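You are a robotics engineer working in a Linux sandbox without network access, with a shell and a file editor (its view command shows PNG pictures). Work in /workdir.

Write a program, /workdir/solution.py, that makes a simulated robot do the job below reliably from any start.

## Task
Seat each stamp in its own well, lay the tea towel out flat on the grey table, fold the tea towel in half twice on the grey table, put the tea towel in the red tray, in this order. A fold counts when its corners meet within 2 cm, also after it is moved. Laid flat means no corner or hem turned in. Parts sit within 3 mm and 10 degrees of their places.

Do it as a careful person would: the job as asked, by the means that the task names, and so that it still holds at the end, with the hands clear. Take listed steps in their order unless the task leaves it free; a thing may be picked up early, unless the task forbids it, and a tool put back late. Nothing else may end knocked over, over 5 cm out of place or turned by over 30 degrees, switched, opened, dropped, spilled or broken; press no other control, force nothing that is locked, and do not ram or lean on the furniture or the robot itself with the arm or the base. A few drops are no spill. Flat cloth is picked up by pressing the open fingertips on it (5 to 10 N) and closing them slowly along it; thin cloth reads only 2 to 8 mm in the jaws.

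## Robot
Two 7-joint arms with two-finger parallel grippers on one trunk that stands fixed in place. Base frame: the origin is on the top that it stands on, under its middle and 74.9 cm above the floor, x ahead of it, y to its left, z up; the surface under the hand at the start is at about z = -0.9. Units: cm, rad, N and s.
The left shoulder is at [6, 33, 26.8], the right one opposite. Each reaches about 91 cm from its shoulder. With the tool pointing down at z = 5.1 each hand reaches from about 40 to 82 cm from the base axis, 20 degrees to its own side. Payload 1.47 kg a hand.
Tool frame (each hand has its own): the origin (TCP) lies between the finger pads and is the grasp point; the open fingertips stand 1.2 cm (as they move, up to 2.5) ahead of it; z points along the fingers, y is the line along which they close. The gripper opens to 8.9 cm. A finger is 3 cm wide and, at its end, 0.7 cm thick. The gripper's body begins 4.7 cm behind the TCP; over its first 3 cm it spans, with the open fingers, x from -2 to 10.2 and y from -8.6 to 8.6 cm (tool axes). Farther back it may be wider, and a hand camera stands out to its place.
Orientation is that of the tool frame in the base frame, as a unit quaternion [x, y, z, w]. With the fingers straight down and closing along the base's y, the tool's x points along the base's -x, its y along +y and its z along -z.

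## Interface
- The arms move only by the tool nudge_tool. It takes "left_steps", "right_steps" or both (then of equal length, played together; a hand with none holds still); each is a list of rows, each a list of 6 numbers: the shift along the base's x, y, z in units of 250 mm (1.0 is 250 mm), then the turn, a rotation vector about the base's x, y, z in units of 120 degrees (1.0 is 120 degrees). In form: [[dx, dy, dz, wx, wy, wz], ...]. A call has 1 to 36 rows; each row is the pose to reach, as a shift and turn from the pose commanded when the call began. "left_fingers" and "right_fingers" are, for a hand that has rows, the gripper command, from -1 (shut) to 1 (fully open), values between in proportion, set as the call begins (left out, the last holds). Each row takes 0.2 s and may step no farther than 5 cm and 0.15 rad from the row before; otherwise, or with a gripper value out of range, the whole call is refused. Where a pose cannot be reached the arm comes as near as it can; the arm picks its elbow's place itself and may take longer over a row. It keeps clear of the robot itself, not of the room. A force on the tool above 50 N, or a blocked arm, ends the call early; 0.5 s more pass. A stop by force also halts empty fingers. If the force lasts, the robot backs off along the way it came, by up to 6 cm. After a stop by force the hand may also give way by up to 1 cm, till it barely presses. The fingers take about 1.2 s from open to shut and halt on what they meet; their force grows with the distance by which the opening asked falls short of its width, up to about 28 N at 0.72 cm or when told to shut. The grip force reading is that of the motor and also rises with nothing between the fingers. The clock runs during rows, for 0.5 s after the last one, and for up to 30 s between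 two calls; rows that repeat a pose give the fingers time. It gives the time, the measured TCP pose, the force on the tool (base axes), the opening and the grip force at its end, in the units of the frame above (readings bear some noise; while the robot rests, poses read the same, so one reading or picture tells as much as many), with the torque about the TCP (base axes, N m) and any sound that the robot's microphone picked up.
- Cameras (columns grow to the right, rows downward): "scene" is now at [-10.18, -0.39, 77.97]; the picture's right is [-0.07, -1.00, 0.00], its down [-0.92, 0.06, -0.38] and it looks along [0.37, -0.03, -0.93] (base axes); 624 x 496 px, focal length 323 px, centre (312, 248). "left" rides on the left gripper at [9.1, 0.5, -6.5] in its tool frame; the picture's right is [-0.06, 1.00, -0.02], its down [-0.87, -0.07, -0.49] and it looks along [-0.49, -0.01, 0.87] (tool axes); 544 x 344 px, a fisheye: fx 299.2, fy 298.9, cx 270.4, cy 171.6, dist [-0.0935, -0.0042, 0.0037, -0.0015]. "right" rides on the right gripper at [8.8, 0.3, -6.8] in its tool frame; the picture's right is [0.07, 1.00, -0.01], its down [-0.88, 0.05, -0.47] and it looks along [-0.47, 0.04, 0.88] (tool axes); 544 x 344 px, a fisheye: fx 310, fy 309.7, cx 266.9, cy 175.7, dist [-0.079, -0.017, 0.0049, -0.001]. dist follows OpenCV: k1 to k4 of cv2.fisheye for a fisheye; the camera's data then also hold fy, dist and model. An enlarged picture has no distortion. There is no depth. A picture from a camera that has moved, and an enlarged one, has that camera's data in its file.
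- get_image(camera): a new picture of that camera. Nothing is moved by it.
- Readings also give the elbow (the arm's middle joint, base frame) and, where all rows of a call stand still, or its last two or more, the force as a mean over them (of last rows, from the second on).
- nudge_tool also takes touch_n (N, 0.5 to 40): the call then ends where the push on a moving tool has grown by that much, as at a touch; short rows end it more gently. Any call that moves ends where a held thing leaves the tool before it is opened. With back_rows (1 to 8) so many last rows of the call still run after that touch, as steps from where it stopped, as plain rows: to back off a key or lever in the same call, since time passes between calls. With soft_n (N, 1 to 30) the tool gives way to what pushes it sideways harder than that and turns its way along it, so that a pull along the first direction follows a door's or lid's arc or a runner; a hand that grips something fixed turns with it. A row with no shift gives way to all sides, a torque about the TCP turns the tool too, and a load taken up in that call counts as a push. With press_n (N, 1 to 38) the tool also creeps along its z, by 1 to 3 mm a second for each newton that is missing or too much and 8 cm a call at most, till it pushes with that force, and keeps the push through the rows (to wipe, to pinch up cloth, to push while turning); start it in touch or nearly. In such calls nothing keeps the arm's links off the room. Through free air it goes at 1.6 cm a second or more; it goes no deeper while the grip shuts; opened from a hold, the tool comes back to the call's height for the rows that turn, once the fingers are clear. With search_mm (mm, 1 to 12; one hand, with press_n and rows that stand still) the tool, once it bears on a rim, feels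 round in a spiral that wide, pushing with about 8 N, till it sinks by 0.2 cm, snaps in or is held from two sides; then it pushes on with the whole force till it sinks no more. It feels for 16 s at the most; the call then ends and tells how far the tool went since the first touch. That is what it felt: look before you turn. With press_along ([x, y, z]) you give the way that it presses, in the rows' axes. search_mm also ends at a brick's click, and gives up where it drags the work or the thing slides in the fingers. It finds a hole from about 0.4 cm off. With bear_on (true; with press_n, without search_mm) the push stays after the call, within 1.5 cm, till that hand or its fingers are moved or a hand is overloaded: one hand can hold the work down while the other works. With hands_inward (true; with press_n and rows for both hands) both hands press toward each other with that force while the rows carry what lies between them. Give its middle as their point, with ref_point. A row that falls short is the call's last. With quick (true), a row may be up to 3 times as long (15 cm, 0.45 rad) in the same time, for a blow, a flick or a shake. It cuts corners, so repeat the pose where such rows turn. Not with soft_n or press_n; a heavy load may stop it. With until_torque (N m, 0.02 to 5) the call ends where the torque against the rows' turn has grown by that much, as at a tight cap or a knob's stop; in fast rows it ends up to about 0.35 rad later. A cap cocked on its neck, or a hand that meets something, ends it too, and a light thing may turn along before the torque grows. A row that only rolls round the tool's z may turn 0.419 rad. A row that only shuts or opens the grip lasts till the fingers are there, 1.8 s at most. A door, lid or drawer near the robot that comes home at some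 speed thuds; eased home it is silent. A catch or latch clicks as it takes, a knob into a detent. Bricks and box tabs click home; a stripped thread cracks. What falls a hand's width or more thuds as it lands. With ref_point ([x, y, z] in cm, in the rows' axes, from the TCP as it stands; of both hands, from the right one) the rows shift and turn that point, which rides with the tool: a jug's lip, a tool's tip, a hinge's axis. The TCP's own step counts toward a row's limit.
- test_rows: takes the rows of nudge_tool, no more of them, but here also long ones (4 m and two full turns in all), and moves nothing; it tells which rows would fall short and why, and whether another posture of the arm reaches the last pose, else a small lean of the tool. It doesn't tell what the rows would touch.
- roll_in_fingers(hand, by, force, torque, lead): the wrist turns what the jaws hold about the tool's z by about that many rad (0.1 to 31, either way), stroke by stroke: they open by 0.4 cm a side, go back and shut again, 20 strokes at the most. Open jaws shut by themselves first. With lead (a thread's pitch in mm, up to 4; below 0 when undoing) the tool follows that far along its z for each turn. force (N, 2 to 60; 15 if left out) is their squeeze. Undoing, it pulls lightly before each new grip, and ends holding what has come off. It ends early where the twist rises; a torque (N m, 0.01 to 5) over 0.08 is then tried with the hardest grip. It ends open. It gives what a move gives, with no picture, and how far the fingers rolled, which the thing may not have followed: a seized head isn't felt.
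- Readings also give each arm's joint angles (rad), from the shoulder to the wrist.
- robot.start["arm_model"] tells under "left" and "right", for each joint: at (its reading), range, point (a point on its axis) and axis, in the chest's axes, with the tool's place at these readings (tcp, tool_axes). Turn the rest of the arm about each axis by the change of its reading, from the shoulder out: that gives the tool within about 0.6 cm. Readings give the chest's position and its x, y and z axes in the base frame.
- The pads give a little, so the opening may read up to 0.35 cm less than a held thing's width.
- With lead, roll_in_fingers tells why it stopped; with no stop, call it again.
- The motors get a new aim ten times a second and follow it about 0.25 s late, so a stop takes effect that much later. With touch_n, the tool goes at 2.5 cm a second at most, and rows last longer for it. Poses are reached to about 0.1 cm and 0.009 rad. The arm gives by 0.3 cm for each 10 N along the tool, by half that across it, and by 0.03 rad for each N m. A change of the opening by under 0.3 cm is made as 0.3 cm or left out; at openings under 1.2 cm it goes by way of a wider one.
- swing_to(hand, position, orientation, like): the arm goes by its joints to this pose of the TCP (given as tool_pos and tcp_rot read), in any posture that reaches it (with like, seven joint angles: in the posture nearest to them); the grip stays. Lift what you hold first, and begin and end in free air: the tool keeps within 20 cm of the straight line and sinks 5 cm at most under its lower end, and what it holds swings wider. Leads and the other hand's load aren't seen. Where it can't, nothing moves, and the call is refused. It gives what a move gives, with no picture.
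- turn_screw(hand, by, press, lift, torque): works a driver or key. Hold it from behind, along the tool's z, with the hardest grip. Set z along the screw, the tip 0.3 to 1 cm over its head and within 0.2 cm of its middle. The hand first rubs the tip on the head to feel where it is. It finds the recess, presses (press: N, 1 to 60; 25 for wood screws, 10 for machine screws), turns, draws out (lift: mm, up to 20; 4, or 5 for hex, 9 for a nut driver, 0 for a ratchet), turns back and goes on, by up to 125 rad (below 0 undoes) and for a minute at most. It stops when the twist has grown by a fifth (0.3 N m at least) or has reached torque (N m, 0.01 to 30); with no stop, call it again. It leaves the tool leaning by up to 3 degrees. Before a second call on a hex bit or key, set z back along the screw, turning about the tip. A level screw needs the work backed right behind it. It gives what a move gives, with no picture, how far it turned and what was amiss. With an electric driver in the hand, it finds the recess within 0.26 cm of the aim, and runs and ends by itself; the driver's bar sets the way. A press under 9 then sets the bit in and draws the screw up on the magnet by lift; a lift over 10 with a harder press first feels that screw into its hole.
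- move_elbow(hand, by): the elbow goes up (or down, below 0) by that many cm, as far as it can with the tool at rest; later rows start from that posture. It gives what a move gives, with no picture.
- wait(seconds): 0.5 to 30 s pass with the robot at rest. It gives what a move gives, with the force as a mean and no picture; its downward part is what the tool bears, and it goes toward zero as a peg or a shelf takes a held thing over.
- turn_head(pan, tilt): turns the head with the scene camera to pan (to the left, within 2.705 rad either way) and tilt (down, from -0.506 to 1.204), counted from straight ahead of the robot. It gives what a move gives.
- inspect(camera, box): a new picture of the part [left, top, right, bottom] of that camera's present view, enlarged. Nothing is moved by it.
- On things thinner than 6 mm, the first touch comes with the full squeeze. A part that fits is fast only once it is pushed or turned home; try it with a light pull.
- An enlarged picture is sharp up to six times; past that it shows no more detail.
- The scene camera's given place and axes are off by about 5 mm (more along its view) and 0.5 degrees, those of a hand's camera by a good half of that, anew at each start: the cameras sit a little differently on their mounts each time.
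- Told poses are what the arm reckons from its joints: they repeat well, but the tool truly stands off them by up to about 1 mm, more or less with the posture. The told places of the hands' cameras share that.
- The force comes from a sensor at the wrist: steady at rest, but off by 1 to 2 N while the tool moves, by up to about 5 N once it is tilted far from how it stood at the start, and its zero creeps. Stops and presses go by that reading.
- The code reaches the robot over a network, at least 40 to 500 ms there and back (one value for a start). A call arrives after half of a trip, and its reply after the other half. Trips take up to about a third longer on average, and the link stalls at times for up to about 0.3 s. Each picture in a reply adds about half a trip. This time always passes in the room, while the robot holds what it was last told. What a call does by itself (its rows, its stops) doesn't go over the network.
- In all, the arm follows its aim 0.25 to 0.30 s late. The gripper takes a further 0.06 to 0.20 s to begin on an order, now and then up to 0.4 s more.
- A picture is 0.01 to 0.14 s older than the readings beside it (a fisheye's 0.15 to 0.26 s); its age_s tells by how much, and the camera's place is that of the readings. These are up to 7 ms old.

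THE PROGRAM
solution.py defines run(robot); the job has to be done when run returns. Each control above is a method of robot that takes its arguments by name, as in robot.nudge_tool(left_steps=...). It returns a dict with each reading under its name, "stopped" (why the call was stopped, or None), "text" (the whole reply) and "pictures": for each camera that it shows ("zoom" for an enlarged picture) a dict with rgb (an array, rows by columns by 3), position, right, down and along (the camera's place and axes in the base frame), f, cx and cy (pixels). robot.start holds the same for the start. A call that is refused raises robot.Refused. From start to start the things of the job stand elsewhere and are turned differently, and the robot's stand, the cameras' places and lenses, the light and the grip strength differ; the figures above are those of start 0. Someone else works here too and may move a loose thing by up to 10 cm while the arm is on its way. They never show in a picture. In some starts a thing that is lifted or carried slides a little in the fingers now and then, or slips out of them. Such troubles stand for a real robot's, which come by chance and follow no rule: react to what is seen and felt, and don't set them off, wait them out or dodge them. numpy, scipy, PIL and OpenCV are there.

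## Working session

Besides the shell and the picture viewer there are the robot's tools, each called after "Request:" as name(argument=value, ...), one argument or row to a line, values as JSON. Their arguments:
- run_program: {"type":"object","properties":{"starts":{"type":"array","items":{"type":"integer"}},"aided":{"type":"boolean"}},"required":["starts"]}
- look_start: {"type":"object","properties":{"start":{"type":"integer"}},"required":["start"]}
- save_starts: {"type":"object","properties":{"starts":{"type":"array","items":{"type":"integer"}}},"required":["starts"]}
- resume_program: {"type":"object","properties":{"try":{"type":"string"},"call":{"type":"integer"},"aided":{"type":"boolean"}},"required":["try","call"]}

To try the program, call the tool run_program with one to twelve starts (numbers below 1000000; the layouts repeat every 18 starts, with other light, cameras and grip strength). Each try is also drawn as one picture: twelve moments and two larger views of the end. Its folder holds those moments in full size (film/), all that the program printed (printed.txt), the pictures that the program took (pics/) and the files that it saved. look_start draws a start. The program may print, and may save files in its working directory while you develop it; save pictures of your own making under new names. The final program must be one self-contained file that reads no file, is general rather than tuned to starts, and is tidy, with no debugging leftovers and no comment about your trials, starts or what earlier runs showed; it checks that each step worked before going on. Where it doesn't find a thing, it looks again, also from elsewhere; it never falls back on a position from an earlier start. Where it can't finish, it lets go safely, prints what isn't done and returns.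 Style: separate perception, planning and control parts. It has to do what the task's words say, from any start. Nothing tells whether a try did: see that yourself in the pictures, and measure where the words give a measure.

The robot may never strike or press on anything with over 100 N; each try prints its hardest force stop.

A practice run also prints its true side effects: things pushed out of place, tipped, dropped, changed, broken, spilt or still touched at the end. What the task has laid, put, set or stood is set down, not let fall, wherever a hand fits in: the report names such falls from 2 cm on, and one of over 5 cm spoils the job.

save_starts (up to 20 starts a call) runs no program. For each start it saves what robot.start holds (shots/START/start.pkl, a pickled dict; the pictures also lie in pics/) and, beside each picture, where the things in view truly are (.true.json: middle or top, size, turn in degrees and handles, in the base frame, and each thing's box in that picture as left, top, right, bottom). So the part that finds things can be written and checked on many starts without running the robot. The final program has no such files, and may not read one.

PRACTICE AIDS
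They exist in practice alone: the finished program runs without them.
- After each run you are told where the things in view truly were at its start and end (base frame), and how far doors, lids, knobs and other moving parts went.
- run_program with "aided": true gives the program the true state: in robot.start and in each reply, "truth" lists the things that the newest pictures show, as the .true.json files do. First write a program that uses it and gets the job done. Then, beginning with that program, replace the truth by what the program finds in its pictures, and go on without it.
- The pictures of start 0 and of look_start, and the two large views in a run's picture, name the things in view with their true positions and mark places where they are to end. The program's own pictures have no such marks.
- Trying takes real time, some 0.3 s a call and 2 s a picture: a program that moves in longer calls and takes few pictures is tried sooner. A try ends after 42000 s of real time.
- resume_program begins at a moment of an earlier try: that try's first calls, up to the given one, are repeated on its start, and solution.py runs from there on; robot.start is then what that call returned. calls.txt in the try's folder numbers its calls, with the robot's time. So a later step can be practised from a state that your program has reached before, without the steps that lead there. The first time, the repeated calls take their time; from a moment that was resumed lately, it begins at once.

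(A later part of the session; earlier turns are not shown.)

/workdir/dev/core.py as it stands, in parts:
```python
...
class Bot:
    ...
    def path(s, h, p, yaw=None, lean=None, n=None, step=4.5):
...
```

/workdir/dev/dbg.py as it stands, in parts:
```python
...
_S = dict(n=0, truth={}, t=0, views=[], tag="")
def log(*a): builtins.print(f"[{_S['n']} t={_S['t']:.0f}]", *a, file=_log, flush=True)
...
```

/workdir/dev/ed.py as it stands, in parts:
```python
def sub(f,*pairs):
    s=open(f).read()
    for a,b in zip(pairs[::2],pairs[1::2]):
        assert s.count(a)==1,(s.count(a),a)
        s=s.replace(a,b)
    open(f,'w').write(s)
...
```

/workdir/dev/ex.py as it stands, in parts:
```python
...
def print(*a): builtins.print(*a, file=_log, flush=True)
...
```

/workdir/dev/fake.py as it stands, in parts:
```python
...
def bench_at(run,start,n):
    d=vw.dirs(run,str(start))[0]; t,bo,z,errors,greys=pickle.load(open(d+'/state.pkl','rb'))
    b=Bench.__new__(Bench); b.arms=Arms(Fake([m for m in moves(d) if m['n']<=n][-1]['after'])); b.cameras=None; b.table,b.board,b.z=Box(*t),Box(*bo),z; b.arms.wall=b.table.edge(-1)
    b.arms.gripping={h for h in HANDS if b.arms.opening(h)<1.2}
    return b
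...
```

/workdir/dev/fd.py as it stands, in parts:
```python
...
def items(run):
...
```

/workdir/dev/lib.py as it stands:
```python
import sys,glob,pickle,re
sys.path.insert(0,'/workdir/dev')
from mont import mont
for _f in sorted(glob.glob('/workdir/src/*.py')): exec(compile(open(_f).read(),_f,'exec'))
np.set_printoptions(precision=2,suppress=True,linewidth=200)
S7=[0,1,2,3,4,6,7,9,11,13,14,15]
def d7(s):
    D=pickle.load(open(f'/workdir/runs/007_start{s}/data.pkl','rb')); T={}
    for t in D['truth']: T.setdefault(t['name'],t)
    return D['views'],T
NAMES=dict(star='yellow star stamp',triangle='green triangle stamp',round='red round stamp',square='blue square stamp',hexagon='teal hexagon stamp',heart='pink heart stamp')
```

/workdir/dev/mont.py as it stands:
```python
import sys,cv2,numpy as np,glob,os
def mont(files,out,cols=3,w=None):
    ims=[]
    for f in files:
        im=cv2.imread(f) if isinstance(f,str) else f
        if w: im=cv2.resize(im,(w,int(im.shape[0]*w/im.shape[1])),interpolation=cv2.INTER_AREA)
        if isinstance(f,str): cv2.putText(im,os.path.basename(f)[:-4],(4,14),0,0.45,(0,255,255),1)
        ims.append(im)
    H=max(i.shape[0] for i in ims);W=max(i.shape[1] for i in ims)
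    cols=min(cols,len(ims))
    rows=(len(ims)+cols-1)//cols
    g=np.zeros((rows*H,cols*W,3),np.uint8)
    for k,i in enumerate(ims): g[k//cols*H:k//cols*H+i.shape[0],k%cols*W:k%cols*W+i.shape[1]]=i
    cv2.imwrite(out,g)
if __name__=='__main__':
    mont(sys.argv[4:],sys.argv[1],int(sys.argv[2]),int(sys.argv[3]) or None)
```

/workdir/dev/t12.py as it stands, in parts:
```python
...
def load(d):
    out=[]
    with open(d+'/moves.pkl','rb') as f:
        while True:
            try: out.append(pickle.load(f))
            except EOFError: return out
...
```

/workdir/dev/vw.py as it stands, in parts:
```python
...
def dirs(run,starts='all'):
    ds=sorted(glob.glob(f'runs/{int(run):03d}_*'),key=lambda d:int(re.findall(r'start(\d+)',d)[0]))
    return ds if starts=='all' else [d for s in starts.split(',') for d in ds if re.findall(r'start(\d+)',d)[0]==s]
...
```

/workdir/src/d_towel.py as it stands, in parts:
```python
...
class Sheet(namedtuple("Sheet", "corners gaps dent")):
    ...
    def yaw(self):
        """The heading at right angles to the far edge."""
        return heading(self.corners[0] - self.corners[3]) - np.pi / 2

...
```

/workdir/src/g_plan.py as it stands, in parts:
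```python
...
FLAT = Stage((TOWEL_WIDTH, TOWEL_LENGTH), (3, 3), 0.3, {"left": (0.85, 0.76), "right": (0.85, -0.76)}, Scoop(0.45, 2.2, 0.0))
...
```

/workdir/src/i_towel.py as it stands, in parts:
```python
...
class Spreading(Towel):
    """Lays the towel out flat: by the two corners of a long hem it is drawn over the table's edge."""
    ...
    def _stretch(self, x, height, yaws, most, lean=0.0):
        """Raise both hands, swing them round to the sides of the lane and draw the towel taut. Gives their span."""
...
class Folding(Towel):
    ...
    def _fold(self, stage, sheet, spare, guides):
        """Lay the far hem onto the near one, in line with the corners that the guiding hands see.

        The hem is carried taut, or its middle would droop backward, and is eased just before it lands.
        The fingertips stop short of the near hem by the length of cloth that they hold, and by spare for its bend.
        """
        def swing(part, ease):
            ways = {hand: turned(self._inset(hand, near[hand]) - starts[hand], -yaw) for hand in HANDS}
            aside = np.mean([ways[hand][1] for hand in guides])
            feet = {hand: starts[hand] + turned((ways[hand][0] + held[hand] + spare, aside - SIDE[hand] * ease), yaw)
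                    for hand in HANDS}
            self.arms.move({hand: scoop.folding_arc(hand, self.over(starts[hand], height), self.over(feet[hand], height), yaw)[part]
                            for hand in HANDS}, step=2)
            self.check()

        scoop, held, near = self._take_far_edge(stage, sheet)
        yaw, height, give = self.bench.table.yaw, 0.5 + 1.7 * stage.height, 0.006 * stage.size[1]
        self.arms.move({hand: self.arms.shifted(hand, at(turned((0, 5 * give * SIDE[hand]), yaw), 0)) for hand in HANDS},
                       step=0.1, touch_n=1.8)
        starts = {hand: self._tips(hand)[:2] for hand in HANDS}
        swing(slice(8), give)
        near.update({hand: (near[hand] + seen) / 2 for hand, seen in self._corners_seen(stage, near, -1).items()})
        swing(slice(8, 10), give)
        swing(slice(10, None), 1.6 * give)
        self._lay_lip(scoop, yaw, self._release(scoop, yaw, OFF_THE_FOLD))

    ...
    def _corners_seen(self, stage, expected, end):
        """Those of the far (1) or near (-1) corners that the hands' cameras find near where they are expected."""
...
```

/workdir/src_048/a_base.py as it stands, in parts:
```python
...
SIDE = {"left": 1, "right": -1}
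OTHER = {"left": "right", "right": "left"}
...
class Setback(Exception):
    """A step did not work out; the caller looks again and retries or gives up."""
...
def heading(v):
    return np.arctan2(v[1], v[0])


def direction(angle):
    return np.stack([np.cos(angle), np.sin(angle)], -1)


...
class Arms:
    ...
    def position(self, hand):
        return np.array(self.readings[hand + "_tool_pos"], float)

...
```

```bash
cd /workdir; python3 dev/rel.py 041 41,66,65; python3 dev/rel.py 048 1002,1013,1096; for s in 1002 1013 1096; do grep -E "SEEN|HOVER|SHEET|FOLD" runs/048_start$s/log.txt | cut -c1-175 | sed 's/\[\[.*\]\] sides/sides/; s/ C .*//' | tail -17; echo; done
```

```text
s41 #1 0.27 0.2 s (0.0 0.7 -0.2)(1.0 -0.6 2.0) r (1.9 -0.1 1.6)(-0.6 0.4 0.0) l (0.6 -0.3 1.5)(-0.6 0.3 0.0)
s41 #2 0.27 0.27 s (0.8 1.4 1.6)(0.8 1.3 1.5) r (0.7 0.9 0.6)(0.2 0.6 0.1)(0.8 1.1 0.1) all 1.4 l (0.7 0.9 0.5)(0.1 0.6 0.1)(0.7 1.1 0.1) all 1.3
s41 #3 0.65 0.48 s (1.5 -1.0 2.8)(1.7 -0.1 2.7)(1.5 -1.1 2.6)(0.5 -0.3 0.6) r (0.5 -0.6 2.0)(0.8 0.5 1.8)(0.6 -0.5 1.6) all 2.1
s66 #1 0.2 0.2 s (1.0 0.9 2.0)(0.8 -0.9 1.8) r (0.6 -0.2 0.3)(0.2 0.6 1.1) l (0.6 -0.2 0.2)(0.2 0.6 0.9)
s66 #2 0.28 0.24 s (0.9 0.6 1.7)(0.8 1.3 1.5) r (1.1 0.1 0.8)(0.9 -0.4 0.5)(0.7 -0.1 0.2) all 1.4 l (1.2 0.1 0.7)(0.9 -0.3 0.4)(0.8 -0.1 0.1) all 1.4
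s66 #3 0.44 0.48 s (1.6 -0.8 2.6)(1.2 -1.5 2.4)(1.4 -0.9 2.4)(1.3 -1.2 2.2) r (-1.5 -0.9 0.6)(-1.2 -0.3 0.2)(0.0 0.0 0.0) all 1.8
s65 #1 0.21 0.21 s (0.9 1.2 2.0)(0.9 -0.8 1.8) r (1.2 -0.0 0.2)(0.1 -0.1 1.7) l (1.2 -0.1 0.2)(0.1 -0.0 1.5)
s65 #2 0.27 0.27 s (0.8 0.2 1.7)(0.8 1.1 1.6) r (0.1 -0.3 1.7)(0.1 -1.2 1.5)(0.0 0.0 0.2) all 1.9 l (0.1 -0.3 1.6)(0.2 -1.1 1.3)(0.0 0.0 0.2) all 1.7
s65 #3 0.4 0.44 s (1.3 -1.1 2.9)(1.3 -0.4 2.6)(1.3 -1.5 2.3)(1.3 -1.3 2.1) r (-0.6 0.4 1.4)(-0.6 1.1 1.2)(0.0 0.0 0.2) all 1.7
s1002 #1 0.25 0.2 s (1.1 -0.1 2.3)(0.7 -0.7 1.6) r (0.2 -0.5 0.2)(-0.4 0.7 0.0) l (0.2 -0.4 0.2)(-0.5 0.8 0.0)
s1002 #2 0.28 0.28 s (0.8 1.8 1.8)(0.6 2.5 1.2) r (0.8 2.4 0.3)(0.8 0.4 0.1)(0.0 0.0 0.0) all 2.5 l (0.8 2.4 0.2)(0.7 0.4 0.1)(0.0 0.0 0.0) all 2.5
s1002 #3 1.0 0.45 s (1.8 -1.0 2.8)(1.5 -1.3 2.7)(1.4 0.7 2.2)(2.0 1.7 2.1) r (-1.1 -2.2 0.4)(-0.6 -0.4 0.1)(0.0 0.0 0.0) all 2.5
s1013 #1 0.21 0.21 s (0.5 0.6 0.8)(0.8 -0.6 1.6) r (1.3 -0.3 1.4)(-0.5 0.3 0.0) l (1.2 -0.3 1.0)(-0.5 0.3 0.0)
s1013 #2 0.27 0.24 s (0.5 1.0 1.1)(0.5 1.9 0.8) r (0.5 1.8 0.7)(0.3 0.5 0.1)(0.2 1.0 0.1) all 2.0 l (0.4 1.8 0.7)(0.3 0.5 0.1)(0.2 1.0 0.1) all 2.0
s1013 #3 0.39 0.45 s (1.4 -2.0 2.7)(1.6 -1.4 2.7)(1.4 -0.6 2.2)(1.4 -0.1 2.1) r (-0.7 -1.5 0.9)(-0.3 -0.2 0.1)(0.0 0.0 0.0) all 1.9
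s1096 #1 1.12 0.24 s (0.8 1.2 0.6)(0.7 -0.8 1.6) r (0.8 0.5 0.8)(0.4 0.5 0.2) l (0.8 0.5 0.9)(0.4 0.5 0.1)
s1096 #2 0.29 0.29 s (1.4 0.6 2.6)(1.0 1.2 1.7) r (-0.4 -0.7 0.6)(0.6 -0.3 0.2)(0.0 0.0 0.0) all 2.5 l (-0.6 -0.8 0.6)(0.5 -0.3 0.2)(0.0 0.0 0.0) all 2.4
s1096 #3 0.35 0.48 s (1.7 -0.1 2.8)(1.1 -0.7 2.3)(0.7 -1.0 1.0)(0.7 -1.3 0.9) r (0.1 0.7 0.6)(-0.4 0.1 0.2)(1.0 1.2 0.2) all 1.8
[289 t=449] SHEET sides [29.93 43.22 31.69 43.05] skew -1.74 gaps [0.38 0.03 0.14 0.91] dent 0.4
[301 t=473] SHEET sides [30.97 43.46 30.8  42.64] skew -1.29 gaps [0.31 0.09 0.03 0.47] dent 0.16
[313 t=492] SHEET sides [30.99 43.5  31.5  43.16] skew 0.25 gaps [0.4  0.12 0.05 0.48] dent 0.22
[325 t=511] SHEET sides [31.33 43.27 31.55 43.22] skew -0.29 gaps [0.39 0.16 0.03 0.37] dent 0.2
[330 t=521] SEEN 1 [([0.0, 0.0], [[-0.2, -0.3]]), ([-0.5, -0.8], [[-0.0, 0.6]])]
[345 t=542] SEEN -1 [([0.0, 0.0], [[-0.1, -0.2]]), ([-0.0, -0.2], [[0.0, 0.1]])]
[372 t=574] SHEET sides [15.44 43.   15.5  43.86] skew 0.74 gaps [0.84 0.2  0.31 0.51] dent 0.45
[383 t=599] SHEET sides [15.65 42.86 15.39 43.85] skew 0.81 gaps [0.85 0.18 0.29 0.46] dent 0.42
[384 t=599] FOLD1 d03 d12 d01 d32 [0.5, 0.9, 43.1, 41.9] all 43.1 0.51
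[397 t=627] SHEET sides [43.09 15.45 43.87 15.48] skew -0.66 gaps [0.2  0.27 0.41 0.61] dent 0.3
[401 t=634] SEEN 1 [([0.0, 0.0], [[-0.1, 0.6], [-0.5, 0.4]]), ([0.0, 0.0], [])]
[416 t=656] SEEN -1 [([0.0, 0.0], [[0.1, -1.6], [0.9, -1.1]]), ([1.0, -1.4], [])]
[443 t=688] SHEET sides [21.2  17.51 21.98 16.17] skew -0.15 gaps [0.26 0.2  1.32 0.71] dent 0.44
[452 t=706] SHEET sides [21.19 17.49 22.04 16.01] skew -0.11 gaps [0.31 0.21 1.32 0.84] dent 0.49
[453 t=706] FOLD2 d03 d12 d01 d32 [0.6, 0.9, 2.5, 1.8] all 2.5 0.27
[484 t=760] SHEET sides [22.03 15.96 21.21 17.54] skew -0.04 gaps [1.38 0.84 0.33 0.29] dent 0.33
[488 t=768] SEEN 1 [([0.0, 0.0], []), ([0.3, -0.5], [[-0.9, 0.4], [-0.0, 2.9], [-0.7, 2.4], [-0.4, 0.8]])]

[262 t=423] SHEET sides [31.43 42.47 31.27 42.17] skew -2.08 gaps [0.83 0.72 0.61 0.53] dent 0.38
[274 t=443] SHEET sides [31.02 43.61 31.34 42.83] skew -0.81 gaps [0.49 0.66 0.36 0.41] dent 0.22
[286 t=465] SHEET sides [31.43 43.48 31.34 42.92] skew -0.97 gaps [0.41 0.78 0.35 0.35] dent 0.22
[291 t=476] SEEN 1 [([0.0, 0.0], [[-0.7, -0.3]]), ([-0.5, -0.5], [[-0.2, 1.0]])]
[306 t=497] SEEN -1 [([0.0, 0.0], [[0.3, -0.7]]), ([-0.1, 0.2], [[0.3, 0.3]])]
[334 t=531] SHEET sides [15.26 43.25 16.09 43.92] skew 0.58 gaps [0.58 0.4  0.2  0.57] dent 0.43
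[346 t=557] SHEET sides [15.45 43.25 15.91 43.74] skew 0.38 gaps [0.53 0.49 0.2  0.56] dent 0.38
[347 t=557] FOLD1 d03 d12 d01 d32 [1.7, 0.6, 42.4, 41.8] all 42.4 0.5
[359 t=585] SHEET sides [43.26 15.75 43.58 15.57] skew -0.21 gaps [0.49 0.09 0.48 0.49] dent 0.37
[364 t=594] SEEN 1 [([0.0, 0.0], [[-0.7, 0.4], [-1.1, -0.8]]), ([-0.2, 0.2], [])]
[379 t=618] SEEN -1 [([0.0, 0.0], [[0.3, -1.5], [0.6, -1.0]]), ([0.3, -0.7], [])]
[406 t=652] SHEET sides [21.5  16.56 22.08 16.04] skew 0.08 gaps [0.38 0.28 0.97 0.41] dent 0.17
[415 t=671] SHEET sides [21.49 16.61 21.96 15.66] skew -0.0 gaps [0.25 0.3  0.96 0.38] dent 0.23
[416 t=671] FOLD2 d03 d12 d01 d32 [1.0, 0.6, 2.0, 0.5] all 2.0 0.26
[447 t=725] SHEET sides [22.27 15.7  21.51 16.91] skew 0.29 gaps [0.92 0.41 0.33 0.29] dent 0.38
[457 t=742] SHEET sides [22.02 15.64 21.64 16.88] skew 0.25 gaps [0.9  0.3  0.3  0.34] dent 0.38
[461 t=751] SEEN 1 [([0.0, 0.0], []), ([-0.1, 0.5], [[-0.6, -0.1], [-0.1, 1.5], [-0.5, 1.0], [-0.3, 0.5]])]

[277 t=425] SHEET sides [30.62 43.54 31.25 41.65] skew -2.42 gaps [0.27 0.27 0.08 0.82] dent 0.23
[289 t=445] SHEET sides [30.02 42.85 31.32 43.37] skew -2.23 gaps [0.24 0.27 0.07 1.03] dent 0.36
[301 t=464] SHEET sides [30.86 43.51 31.3  43.36] skew 0.29 gaps [0.24 0.13 0.05 0.48] dent 0.19
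[313 t=484] SHEET sides [31.19 43.13 31.44 43.46] skew 0.4 gaps [0.34 0.18 0.02 0.46] dent 0.22
[320 t=496] SEEN 1 [([-0.2, -0.1], [[0.1, -0.2]]), ([-0.8, -0.7], [[-0.0, 0.7]])]
[337 t=517] SEEN -1 [([-0.5, -0.0], [[-0.0, -0.0]]), ([-0.8, -0.2], [[0.2, 0.2]])]
[364 t=547] SHEET sides [15.62 43.03 15.29 43.66] skew -0.03 gaps [0.66 0.2  0.26 0.63] dent 0.48
[374 t=568] SHEET sides [15.58 43.13 15.23 43.55] skew -0.16 gaps [0.42 0.27 0.27 0.53] dent 0.38
[375 t=568] FOLD1 d03 d12 d01 d32 [1.3, 0.6, 42.9, 42.9] all 43.4 0.51
[387 t=596] SHEET sides [43.26 15.15 43.61 15.64] skew 0.29 gaps [0.31 0.25 0.43 0.44] dent 0.3
[394 t=606] SEEN 1 [([-0.3, 0.7], [[-0.1, -0.4], [0.4, -1.2]]), ([0.1, 0.0], [])]
[411 t=630] SEEN -1 [([0.1, 0.7], [[-0.2, -0.2], [0.4, -0.6]]), ([0.3, -0.0], [])]
[439 t=662] SHEET sides [21.96 15.46 21.12 15.86] skew -1.69 gaps [0.07 1.07 0.22 0.28] dent 0.19
[448 t=679] SHEET sides [21.77 15.49 21.38 15.81] skew -1.69 gaps [0.11 0.93 0.24 0.38] dent 0.24
[449 t=679] FOLD2 d03 d12 d01 d32 [1.3, 0.6, 1.2, 2.4] all 2.4 0.25
[480 t=733] SHEET sides [21.31 15.69 21.93 15.66] skew -1.26 gaps [0.27 0.36 0.17 0.98] dent 0.17
[486 t=743] SEEN 1 [([-0.5, 1.2], []), ([0.4, -0.3], [[-1.2, 1.1], [-1.8, 0.3], [-2.4, 0.8], [-0.1, 1.5]])]
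```

```bash
cd /workdir; cat > dev/t51.py <<'E'
"""mid-arc sightings: true - expected against seen - expected"""
import sys,re,numpy as np
sys.path.insert(0,'dev')
from vw import dirs
np.set_printoptions(precision=2,suppress=True,linewidth=200)
R={}
for run in sys.argv[1:]:
  for D in dirs(run):
    st=0
    for l in open(D+'/log.txt'):
        if '] FLAT' in l: st=1
        if '] FOLD1' in l: st=2
        if '] FOLD2' in l: st=3
        m=re.search(r'SEEN (-?1) (.*)',l)
        if m:
            E=eval(m[2])
            if len(E)<2: continue
            for h,(d,T) in zip('lr',E):
                if T and d!=[0,0]: R.setdefault((st,int(m[1]),h),[]).append(np.r_[d,np.mean(T,0)+d])
for k in sorted(R):
    A=np.array(R[k]); out=''
    for a in (0,1):
        b=np.polyfit(A[:,a],A[:,2+a],1)
        out+=f" | {'xy'[a]} slope {b[0]:.2f} err(w=0,.5,1) "+' '.join('%.2f±%.2f'%((e:=A[:,2+a]-w*A[:,a]).mean(),e.std()) for w in (0,.5,1))
    print(k,len(A),out)
E
python3 dev/t51.py 039 041 048
```

```text
(1, -1, 'l') 26  | x slope 0.75 err(w=0,.5,1) 0.02±0.42 0.25±0.26 0.48±0.26 | y slope 0.47 err(w=0,.5,1) -0.20±0.29 -0.30±0.22 -0.40±0.30
(1, -1, 'r') 29  | x slope 0.82 err(w=0,.5,1) -0.24±0.39 -0.06±0.21 0.12±0.18 | y slope 1.02 err(w=0,.5,1) 0.33±0.31 0.28±0.19 0.22±0.13
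(1, 1, 'l') 27  | x slope 0.82 err(w=0,.5,1) -0.35±0.33 -0.24±0.19 -0.12±0.17 | y slope 0.52 err(w=0,.5,1) -0.22±0.24 -0.38±0.17 -0.54±0.23
(1, 1, 'r') 29  | x slope 0.87 err(w=0,.5,1) -0.44±0.26 -0.17±0.20 0.10±0.19 | y slope 1.00 err(w=0,.5,1) 0.00±0.35 0.34±0.22 0.67±0.16
(2, -1, 'l') 25  | x slope 0.38 err(w=0,.5,1) 0.32±0.34 0.47±0.26 0.63±0.46 | y slope 0.99 err(w=0,.5,1) -0.62±0.79 -0.51±0.58 -0.39±0.49
(2, 1, 'l') 25  | x slope 0.29 err(w=0,.5,1) -0.28±0.15 -0.26±0.15 -0.24±0.22 | y slope 0.33 err(w=0,.5,1) -0.06±0.41 -0.29±0.40 -0.51±0.45
(3, 1, 'r') 27  | x slope 0.34 err(w=0,.5,1) -0.52±0.32 -0.61±0.31 -0.70±0.34 | y slope 0.92 err(w=0,.5,1) 0.51±0.35 0.65±0.26 0.79±0.22
```

```bash
cd /workdir; for r in 041 048; do python3 dev/rel.py $r all 1 | grep -v '^$' | sed 's/ r (.*) l / l /'; done; for r in 041 048; do python3 dev/rel.py $r all 3 | grep -v '^$' | sed 's/ s (.*) r / r /';  done; grep -h HOME runs/048*/log.txt | sed 's/ C .*//'
```

```text
s25 #1 0.2 0.2 s (0.8 1.0 1.5)(1.0 -0.4 2.1) l (1.0 -0.5 0.3)(0.3 1.2 0.2)
s29 #1 0.23 0.21 s (1.0 0.0 1.7)(0.8 -0.7 1.7) l (0.6 -1.1 0.2)(-0.2 0.6 0.0)
s41 #1 0.27 0.2 s (0.0 0.7 -0.2)(1.0 -0.6 2.0) l (0.6 -0.3 1.5)(-0.6 0.3 0.0)
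s47 #1 0.24 0.2 s (0.9 -0.3 1.6)(0.8 -0.4 1.6) l (-0.2 -0.9 0.1)(0.0 0.8 0.2)
s64 #1 0.19 0.16 s (0.7 0.3 1.8)(1.1 -0.1 2.4) l (-0.3 -0.4 0.2)(-0.0 0.7 0.1)
s65 #1 0.21 0.21 s (0.9 1.2 2.0)(0.9 -0.8 1.8) l (1.2 -0.1 0.2)(0.1 -0.0 1.5)
s66 #1 0.2 0.2 s (1.0 0.9 2.0)(0.8 -0.9 1.8) l (0.6 -0.2 0.2)(0.2 0.6 0.9)
s67 #1 0.2 0.2 s (0.9 0.5 2.0)(0.7 -1.2 1.6) l (0.0 -0.6 0.3)(0.2 0.0 0.2)
s69 #1 0.2 0.2 s (0.8 0.7 1.8)(0.9 -1.0 2.0) l (0.1 -0.2 0.2)(0.1 0.1 0.5)
s70 #1 0.2 0.23 s (0.9 0.7 1.7)(0.9 -0.4 1.8) l (0.2 -0.2 0.7)(0.1 0.7 0.2)
s71 #1 0.2 0.2 s (0.8 0.5 1.6)(0.9 -0.9 1.8) l (0.2 -0.6 0.2)(0.2 0.3 0.1)
s73 #1 0.2 0.2 s (0.9 0.6 1.9)(0.9 -1.0 1.6) l (-0.1 -0.3 0.2)(0.2 0.3 0.9)
s1002 #1 0.25 0.2 s (1.1 -0.1 2.3)(0.7 -0.7 1.6) l (0.2 -0.4 0.2)(-0.5 0.8 0.0)
s1004 #1 0.19 0.19 s (0.7 0.5 1.6)(0.8 -1.0 1.7) l (0.1 -0.1 0.3)(0.0 0.0 0.2)
s1013 #1 0.21 0.21 s (0.5 0.6 0.8)(0.8 -0.6 1.6) l (1.2 -0.3 1.0)(-0.5 0.3 0.0)
s1019 #1 0.2 0.2 s (0.9 1.0 1.8)(0.9 -0.9 1.9) l (0.7 -0.4 0.2)(-0.0 -0.3 0.3)
s1021 #1 0.2 0.2 s (0.7 0.9 1.6)(0.7 -0.9 1.5) l (-0.2 -0.3 0.2)(-0.3 0.3 0.0)
s1081 #1 0.22 0.22 s (0.8 1.3 2.0)(0.8 -0.7 1.7) l (-0.3 0.0 0.1)(0.1 0.2 1.3)
s1096 #1 1.12 0.24 s (0.8 1.2 0.6)(0.7 -0.8 1.6) l (0.8 0.5 0.9)(0.4 0.5 0.1)
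s25 #3 1.33 0.44 r (-0.8 0.4 0.6)(-0.8 1.1 0.4)(-0.2 -0.1 0.1) all 1.5
s29 #3 0.36 0.47 r (-0.7 0.6 1.0)(-0.7 1.2 0.7)(-0.3 0.1 0.2) all 1.6
s41 #3 0.65 0.48 r (0.5 -0.6 2.0)(0.8 0.5 1.8)(0.6 -0.5 1.6) all 2.1
s47 #3 1.16 0.43 r (-1.2 0.3 0.9)(-1.0 0.0 0.8)(-0.3 -0.3 0.1) all 1.5
s64 #3 0.59 0.43 r (-0.6 0.0 0.7)(-0.7 -0.1 0.3)(-0.4 0.3 0.2) all 0.9
s65 #3 0.4 0.44 r (-0.6 0.4 1.4)(-0.6 1.1 1.2)(0.0 0.0 0.2) all 1.7
s66 #3 0.44 0.48 r (-1.5 -0.9 0.6)(-1.2 -0.3 0.2)(0.0 0.0 0.0) all 1.8
s67 #3 0.43 0.55 r (-0.6 -0.5 0.6)(-0.5 -0.3 0.2)(-0.3 0.1 0.1) all 1.0
s69 #3 1.16 0.56 r (-1.2 -0.0 0.7)(-1.1 0.3 0.5)(-0.1 0.6 0.4) all 1.4
s70 #3 1.13 0.51 r (-1.2 -0.2 0.7)(-1.0 0.0 0.3)(-0.3 -0.2 0.1) all 1.4
s71 #3 1.16 0.6 r (-0.4 0.3 0.5)(-0.5 0.7 0.4)(-0.3 0.2 0.1) all 0.9
s73 #3 0.6 0.56 r (-0.4 -0.3 0.6)(-0.3 -0.4 0.3)(-0.3 0.1 0.1) all 0.8
s1002 #3 1.0 0.45 r (-1.1 -2.2 0.4)(-0.6 -0.4 0.1)(0.0 0.0 0.0) all 2.5
s1004 #3 0.38 0.48 r (0.1 -0.5 0.9)(0.2 -0.2 0.2)(-0.2 -0.2 0.1) all 1.0
s1013 #3 0.39 0.45 r (-0.7 -1.5 0.9)(-0.3 -0.2 0.1)(0.0 0.0 0.0) all 1.9
s1019 #3 0.44 0.6 r (0.5 0.5 1.7)(0.5 1.2 1.3)(0.1 -0.0 0.3) all 1.8
s1081 #3 0.43 0.61 r (-0.2 0.0 0.4)(-0.2 -0.4 0.2)(-0.3 -0.4 0.1) all 0.5
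s1096 #3 0.35 0.48 r (0.1 0.7 0.6)(-0.4 0.1 0.2)(1.0 1.2 0.2) all 1.8
[547 t=846] HOME d03 d12 d01 d32 [0.7, 0.9, 2.5, 1.7] all 2.5 0.27
[569 t=930] HOME d03 d12 d01 d32 [0.7, 0.2, 0.9, 0.3] all 0.9 0.26
[520 t=835] HOME d03 d12 d01 d32 [1.2, 0.3, 1.9, 0.7] all 1.9 0.25
[525 t=796] HOME d03 d12 d01 d32 [0.7, 0.2, 1.5, 1.4] all 1.6 0.26
[569 t=950] HOME d03 d12 d01 d32 [0.4, 0.5, 0.5, 0.1] all 0.6 0.25
[545 t=822] HOME d03 d12 d01 d32 [1.3, 0.5, 0.8, 1.8] all 1.8 0.26
[556 t=1027] HOME d03 d12 d01 d32 [0.2, 0.3, 0.7, 0.4] all 0.7 0.26
```

```bash
cd /workdir; cat > /tmp/e.py <<'E'
import sys; sys.path.insert(0,'dev')
from ed import *
sub('src/i_towel.py','''        near.update({hand: (near[hand] + seen) / 2 for hand, seen in self._corners_seen(stage, near, -1).items()})
''','''        for hand, seen in self._corners_seen(stage, near, -1).items():
            near[hand] += (seen - near[hand]) * (0.5, 0.9)      # the slanting view tells less about depth
''')
E
python3 /tmp/e.py; cat > dev/e26.py <<'E'
# whole job, with one forced restart after a fold or after loading
_sr = Spreading.run
def _sr2(self, handled):
    _S["rounds"] = _S.get("rounds", 0) + 1
    if _S["rounds"] > 7: raise RuntimeError("enough")
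    log("ROUND", _S["rounds"])
    return _sr(self, handled)
Spreading.run = _sr2
def _force(name):
    f = getattr(Folding, name)
    def g(self, sheet):
        r = f(self, sheet)
        key = round(self.arms.robot.start["pictures"]["left"]["f"] + self.arms.robot.start["pictures"]["right"]["cx"], 1)
        if MODES.get(key, "put_in_tray") == name and not _S.get("forced"):
            _S["forced"] = True
            raise Setback("forced")
        return r
    setattr(Folding, name, g)
for _n in ("first_fold", "second_fold", "put_in_tray"): _force(_n)
E
cat > dev/modes.py <<'E'
import sys,pickle
M={}
for a in sys.argv[1:]:
    s,m=a.split(':'); P=pickle.load(open(f'shots/{s}/start.pkl','rb'))['pictures']
    M[round(P['left']['f']+P['right']['cx'],1)]=dict(A='first_fold',B='second_fold',C='put_in_tray',N='')[m]
open('dev/state.py','w').write(f'MODES = {M}\n'); print(M)
E
cat > dev/e23.py <<'E'
# whole job, fewer rounds
_sr = Spreading.run
def _sr2(self, handled):
    _S["rounds"] = _S.get("rounds", 0) + 1
    if _S["rounds"] > 6: raise RuntimeError("enough")
    return _sr(self, handled)
Spreading.run = _sr2
E
python3 dev/modes.py 1013:B 1096:B 1010:A 1011:A 1012:A 1014:B; sh dev/b.sh dev/full.py dev/state.py dev/e26.py; sed -n 1,200p dev/fake.py | tail -60
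```

```text
{574.0: 'second_fold', 534.5: 'second_fold', 560.9: 'first_fold', 575.2: 'first_fold', 573.5: 'first_fold', 549.3: 'second_fold'}
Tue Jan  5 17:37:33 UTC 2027
"""kinematic stand-in for the robot, started from a logged moment"""
import sys; sys.path.insert(0,'dev')
from lib import *
import vw
MODEL=eval(re.search(r'r\["arm_model"\] = (\{.*\})',open('dev/dbg.py').read()).group(1))
def moves(d):
    M=[]
    with open(d+'/moves.pkl','rb') as f:
        while True:
            try: M.append(pickle.load(f))
            except EOFError: return M
class Fake:
    class Refused(Exception): pass
    def __init__(s,readings):
        s.start=dict(readings,arm_model=MODEL,stopped=None); s.start['chest position']=[0,0,26.8]; s.r=dict(s.start); s.L={h:Linkage(MODEL[h],[0,0,26.8]) for h in HANDS}; s.trace=[]
    def put(s,h,q,e,p,m): s.r=dict(s.r,**{h+'_joint angles':q,h+'_elbow':e,h+'_tool_pos':p,h+'_tcp_rot':Rotation.from_matrix(m).as_quat()})
    def nudge_tool(s,**k):
        for h in HANDS:
            if h+'_steps' in k:
                p,m=np.array(s.r[h+'_tool_pos']),Rotation.from_quat(s.r[h+'_tcp_rot']).as_matrix()
                rows=[(p+25*np.array(r[:3]),Rotation.from_rotvec(np.radians(120)*np.array(r[3:])).as_matrix()@m) for r in k[h+'_steps']]
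                Q,E=s.L[h].follow(np.array(s.r[h+'_joint angles']),rows); s.put(h,Q[-1],E[-1],*rows[-1])
                s.trace+=[(h,q,e,r[0],norm(s.L[h]._pose(q)[0]-r[0])) for q,e,r in zip(Q,E,rows)]
                if h+'_fingers' in k: s.r[h+'_grip_width']=max(0.25,(k[h+'_fingers']+1)*4.45)
                s.r[h+'_wrist_force']=[0,0,k.get('press_n',0)]
        return s.r
    def swing_to(s,hand,position,orientation,like):
        s.put(hand,np.array(like),s.L[hand]._pose(np.array(like))[3],position,Rotation.from_quat(orientation).as_matrix()); return s.r
    def report(s,wall):
        out=[]
        for h in HANDS:
            T=[t for t in s.trace if t[0]==h]
            if T:
                Q=np.array([t[1] for t in T]); out.append(f"{h[0]} wall {wall.distance(np.array([t[2] for t in T])).min():.1f} q4 {Q[:,3].min():.2f}..{Q[:,3].max():.2f} q6 {Q[:,5].min():.2f} q7 {abs(Q[:,6]).max():.2f} err {max(t[4] for t in T):.1f}")
        s.trace=[]; return ' | '.join(out)
def bench_at(run,start,n):
    d=vw.dirs(run,str(start))[0]; t,bo,z,errors,greys=pickle.load(open(d+'/state.pkl','rb'))
    b=Bench.__new__(Bench); b.arms=Arms(Fake([m for m in moves(d) if m['n']<=n][-1]['after'])); b.cameras=None; b.table,b.board,b.z=Box(*t),Box(*bo),z; b.arms.wall=b.table.edge(-1)
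    b.arms.gripping={h for h in HANDS if b.arms.opening(h)<1.2}
    return b
def log_n(run,start,pat): return [int(re.match(r'\[(\d+)',l).group(1)) for l in open(vw.dirs(run,str(start))[0]+'/log.txt') if pat in l]
```

```bash
cd /workdir; cat > dev/t52.py <<'E'
"""dry run of _stretch"""
from fake import *
for run in sys.argv[1:]:
  for d in vw.dirs(run):
    s=d.split('start')[1]; ev=re.findall(r'\[(\d+) t=\d+\] (SPAN|PINCH True \[\(.[lr]|SETBACK the hands|LOOK)',open(d+'/log.txt').read())
    for i,(n,e) in enumerate(ev[:-1]):
        if e.startswith('PINCH') and ev[i+1][1][0]=='S':
            b=bench_at(run,s,int(n)); sp=Spreading(b,None); other={'l':'left','r':'right'}[e[-1]]; hand=OTHER[other]; side=SIDE[hand]
            second=ev[i-2][1]=='SPAN'; res=[]
            a=heading((b.arms.position('left')-b.arms.position('right'))[:2])
            twist=np.pi*(direction(b.arms.yaw(other))@(b.arms.position(hand)-b.arms.position(other))[:2]<0)
            try:
                if second: sp._stretch(48,37,(0,0),0)
                else: sp._stretch(36,32,np.array([-0.63,np.pi/2-twist])[::side]*side,0,-0.2)
                print('.',end='')
            except Setback as x: print('\n',run,s,n,second,round(a,2),x,ev[i+1][1])
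E
time python3 dev/t52.py 039 041 048
```

```text
......................................................
 048 1019 233 False 2.31 the towel is not in the fingers SPAN
........................
real	0m5.445s
user	0m5.079s
sys	0m0.169s
```

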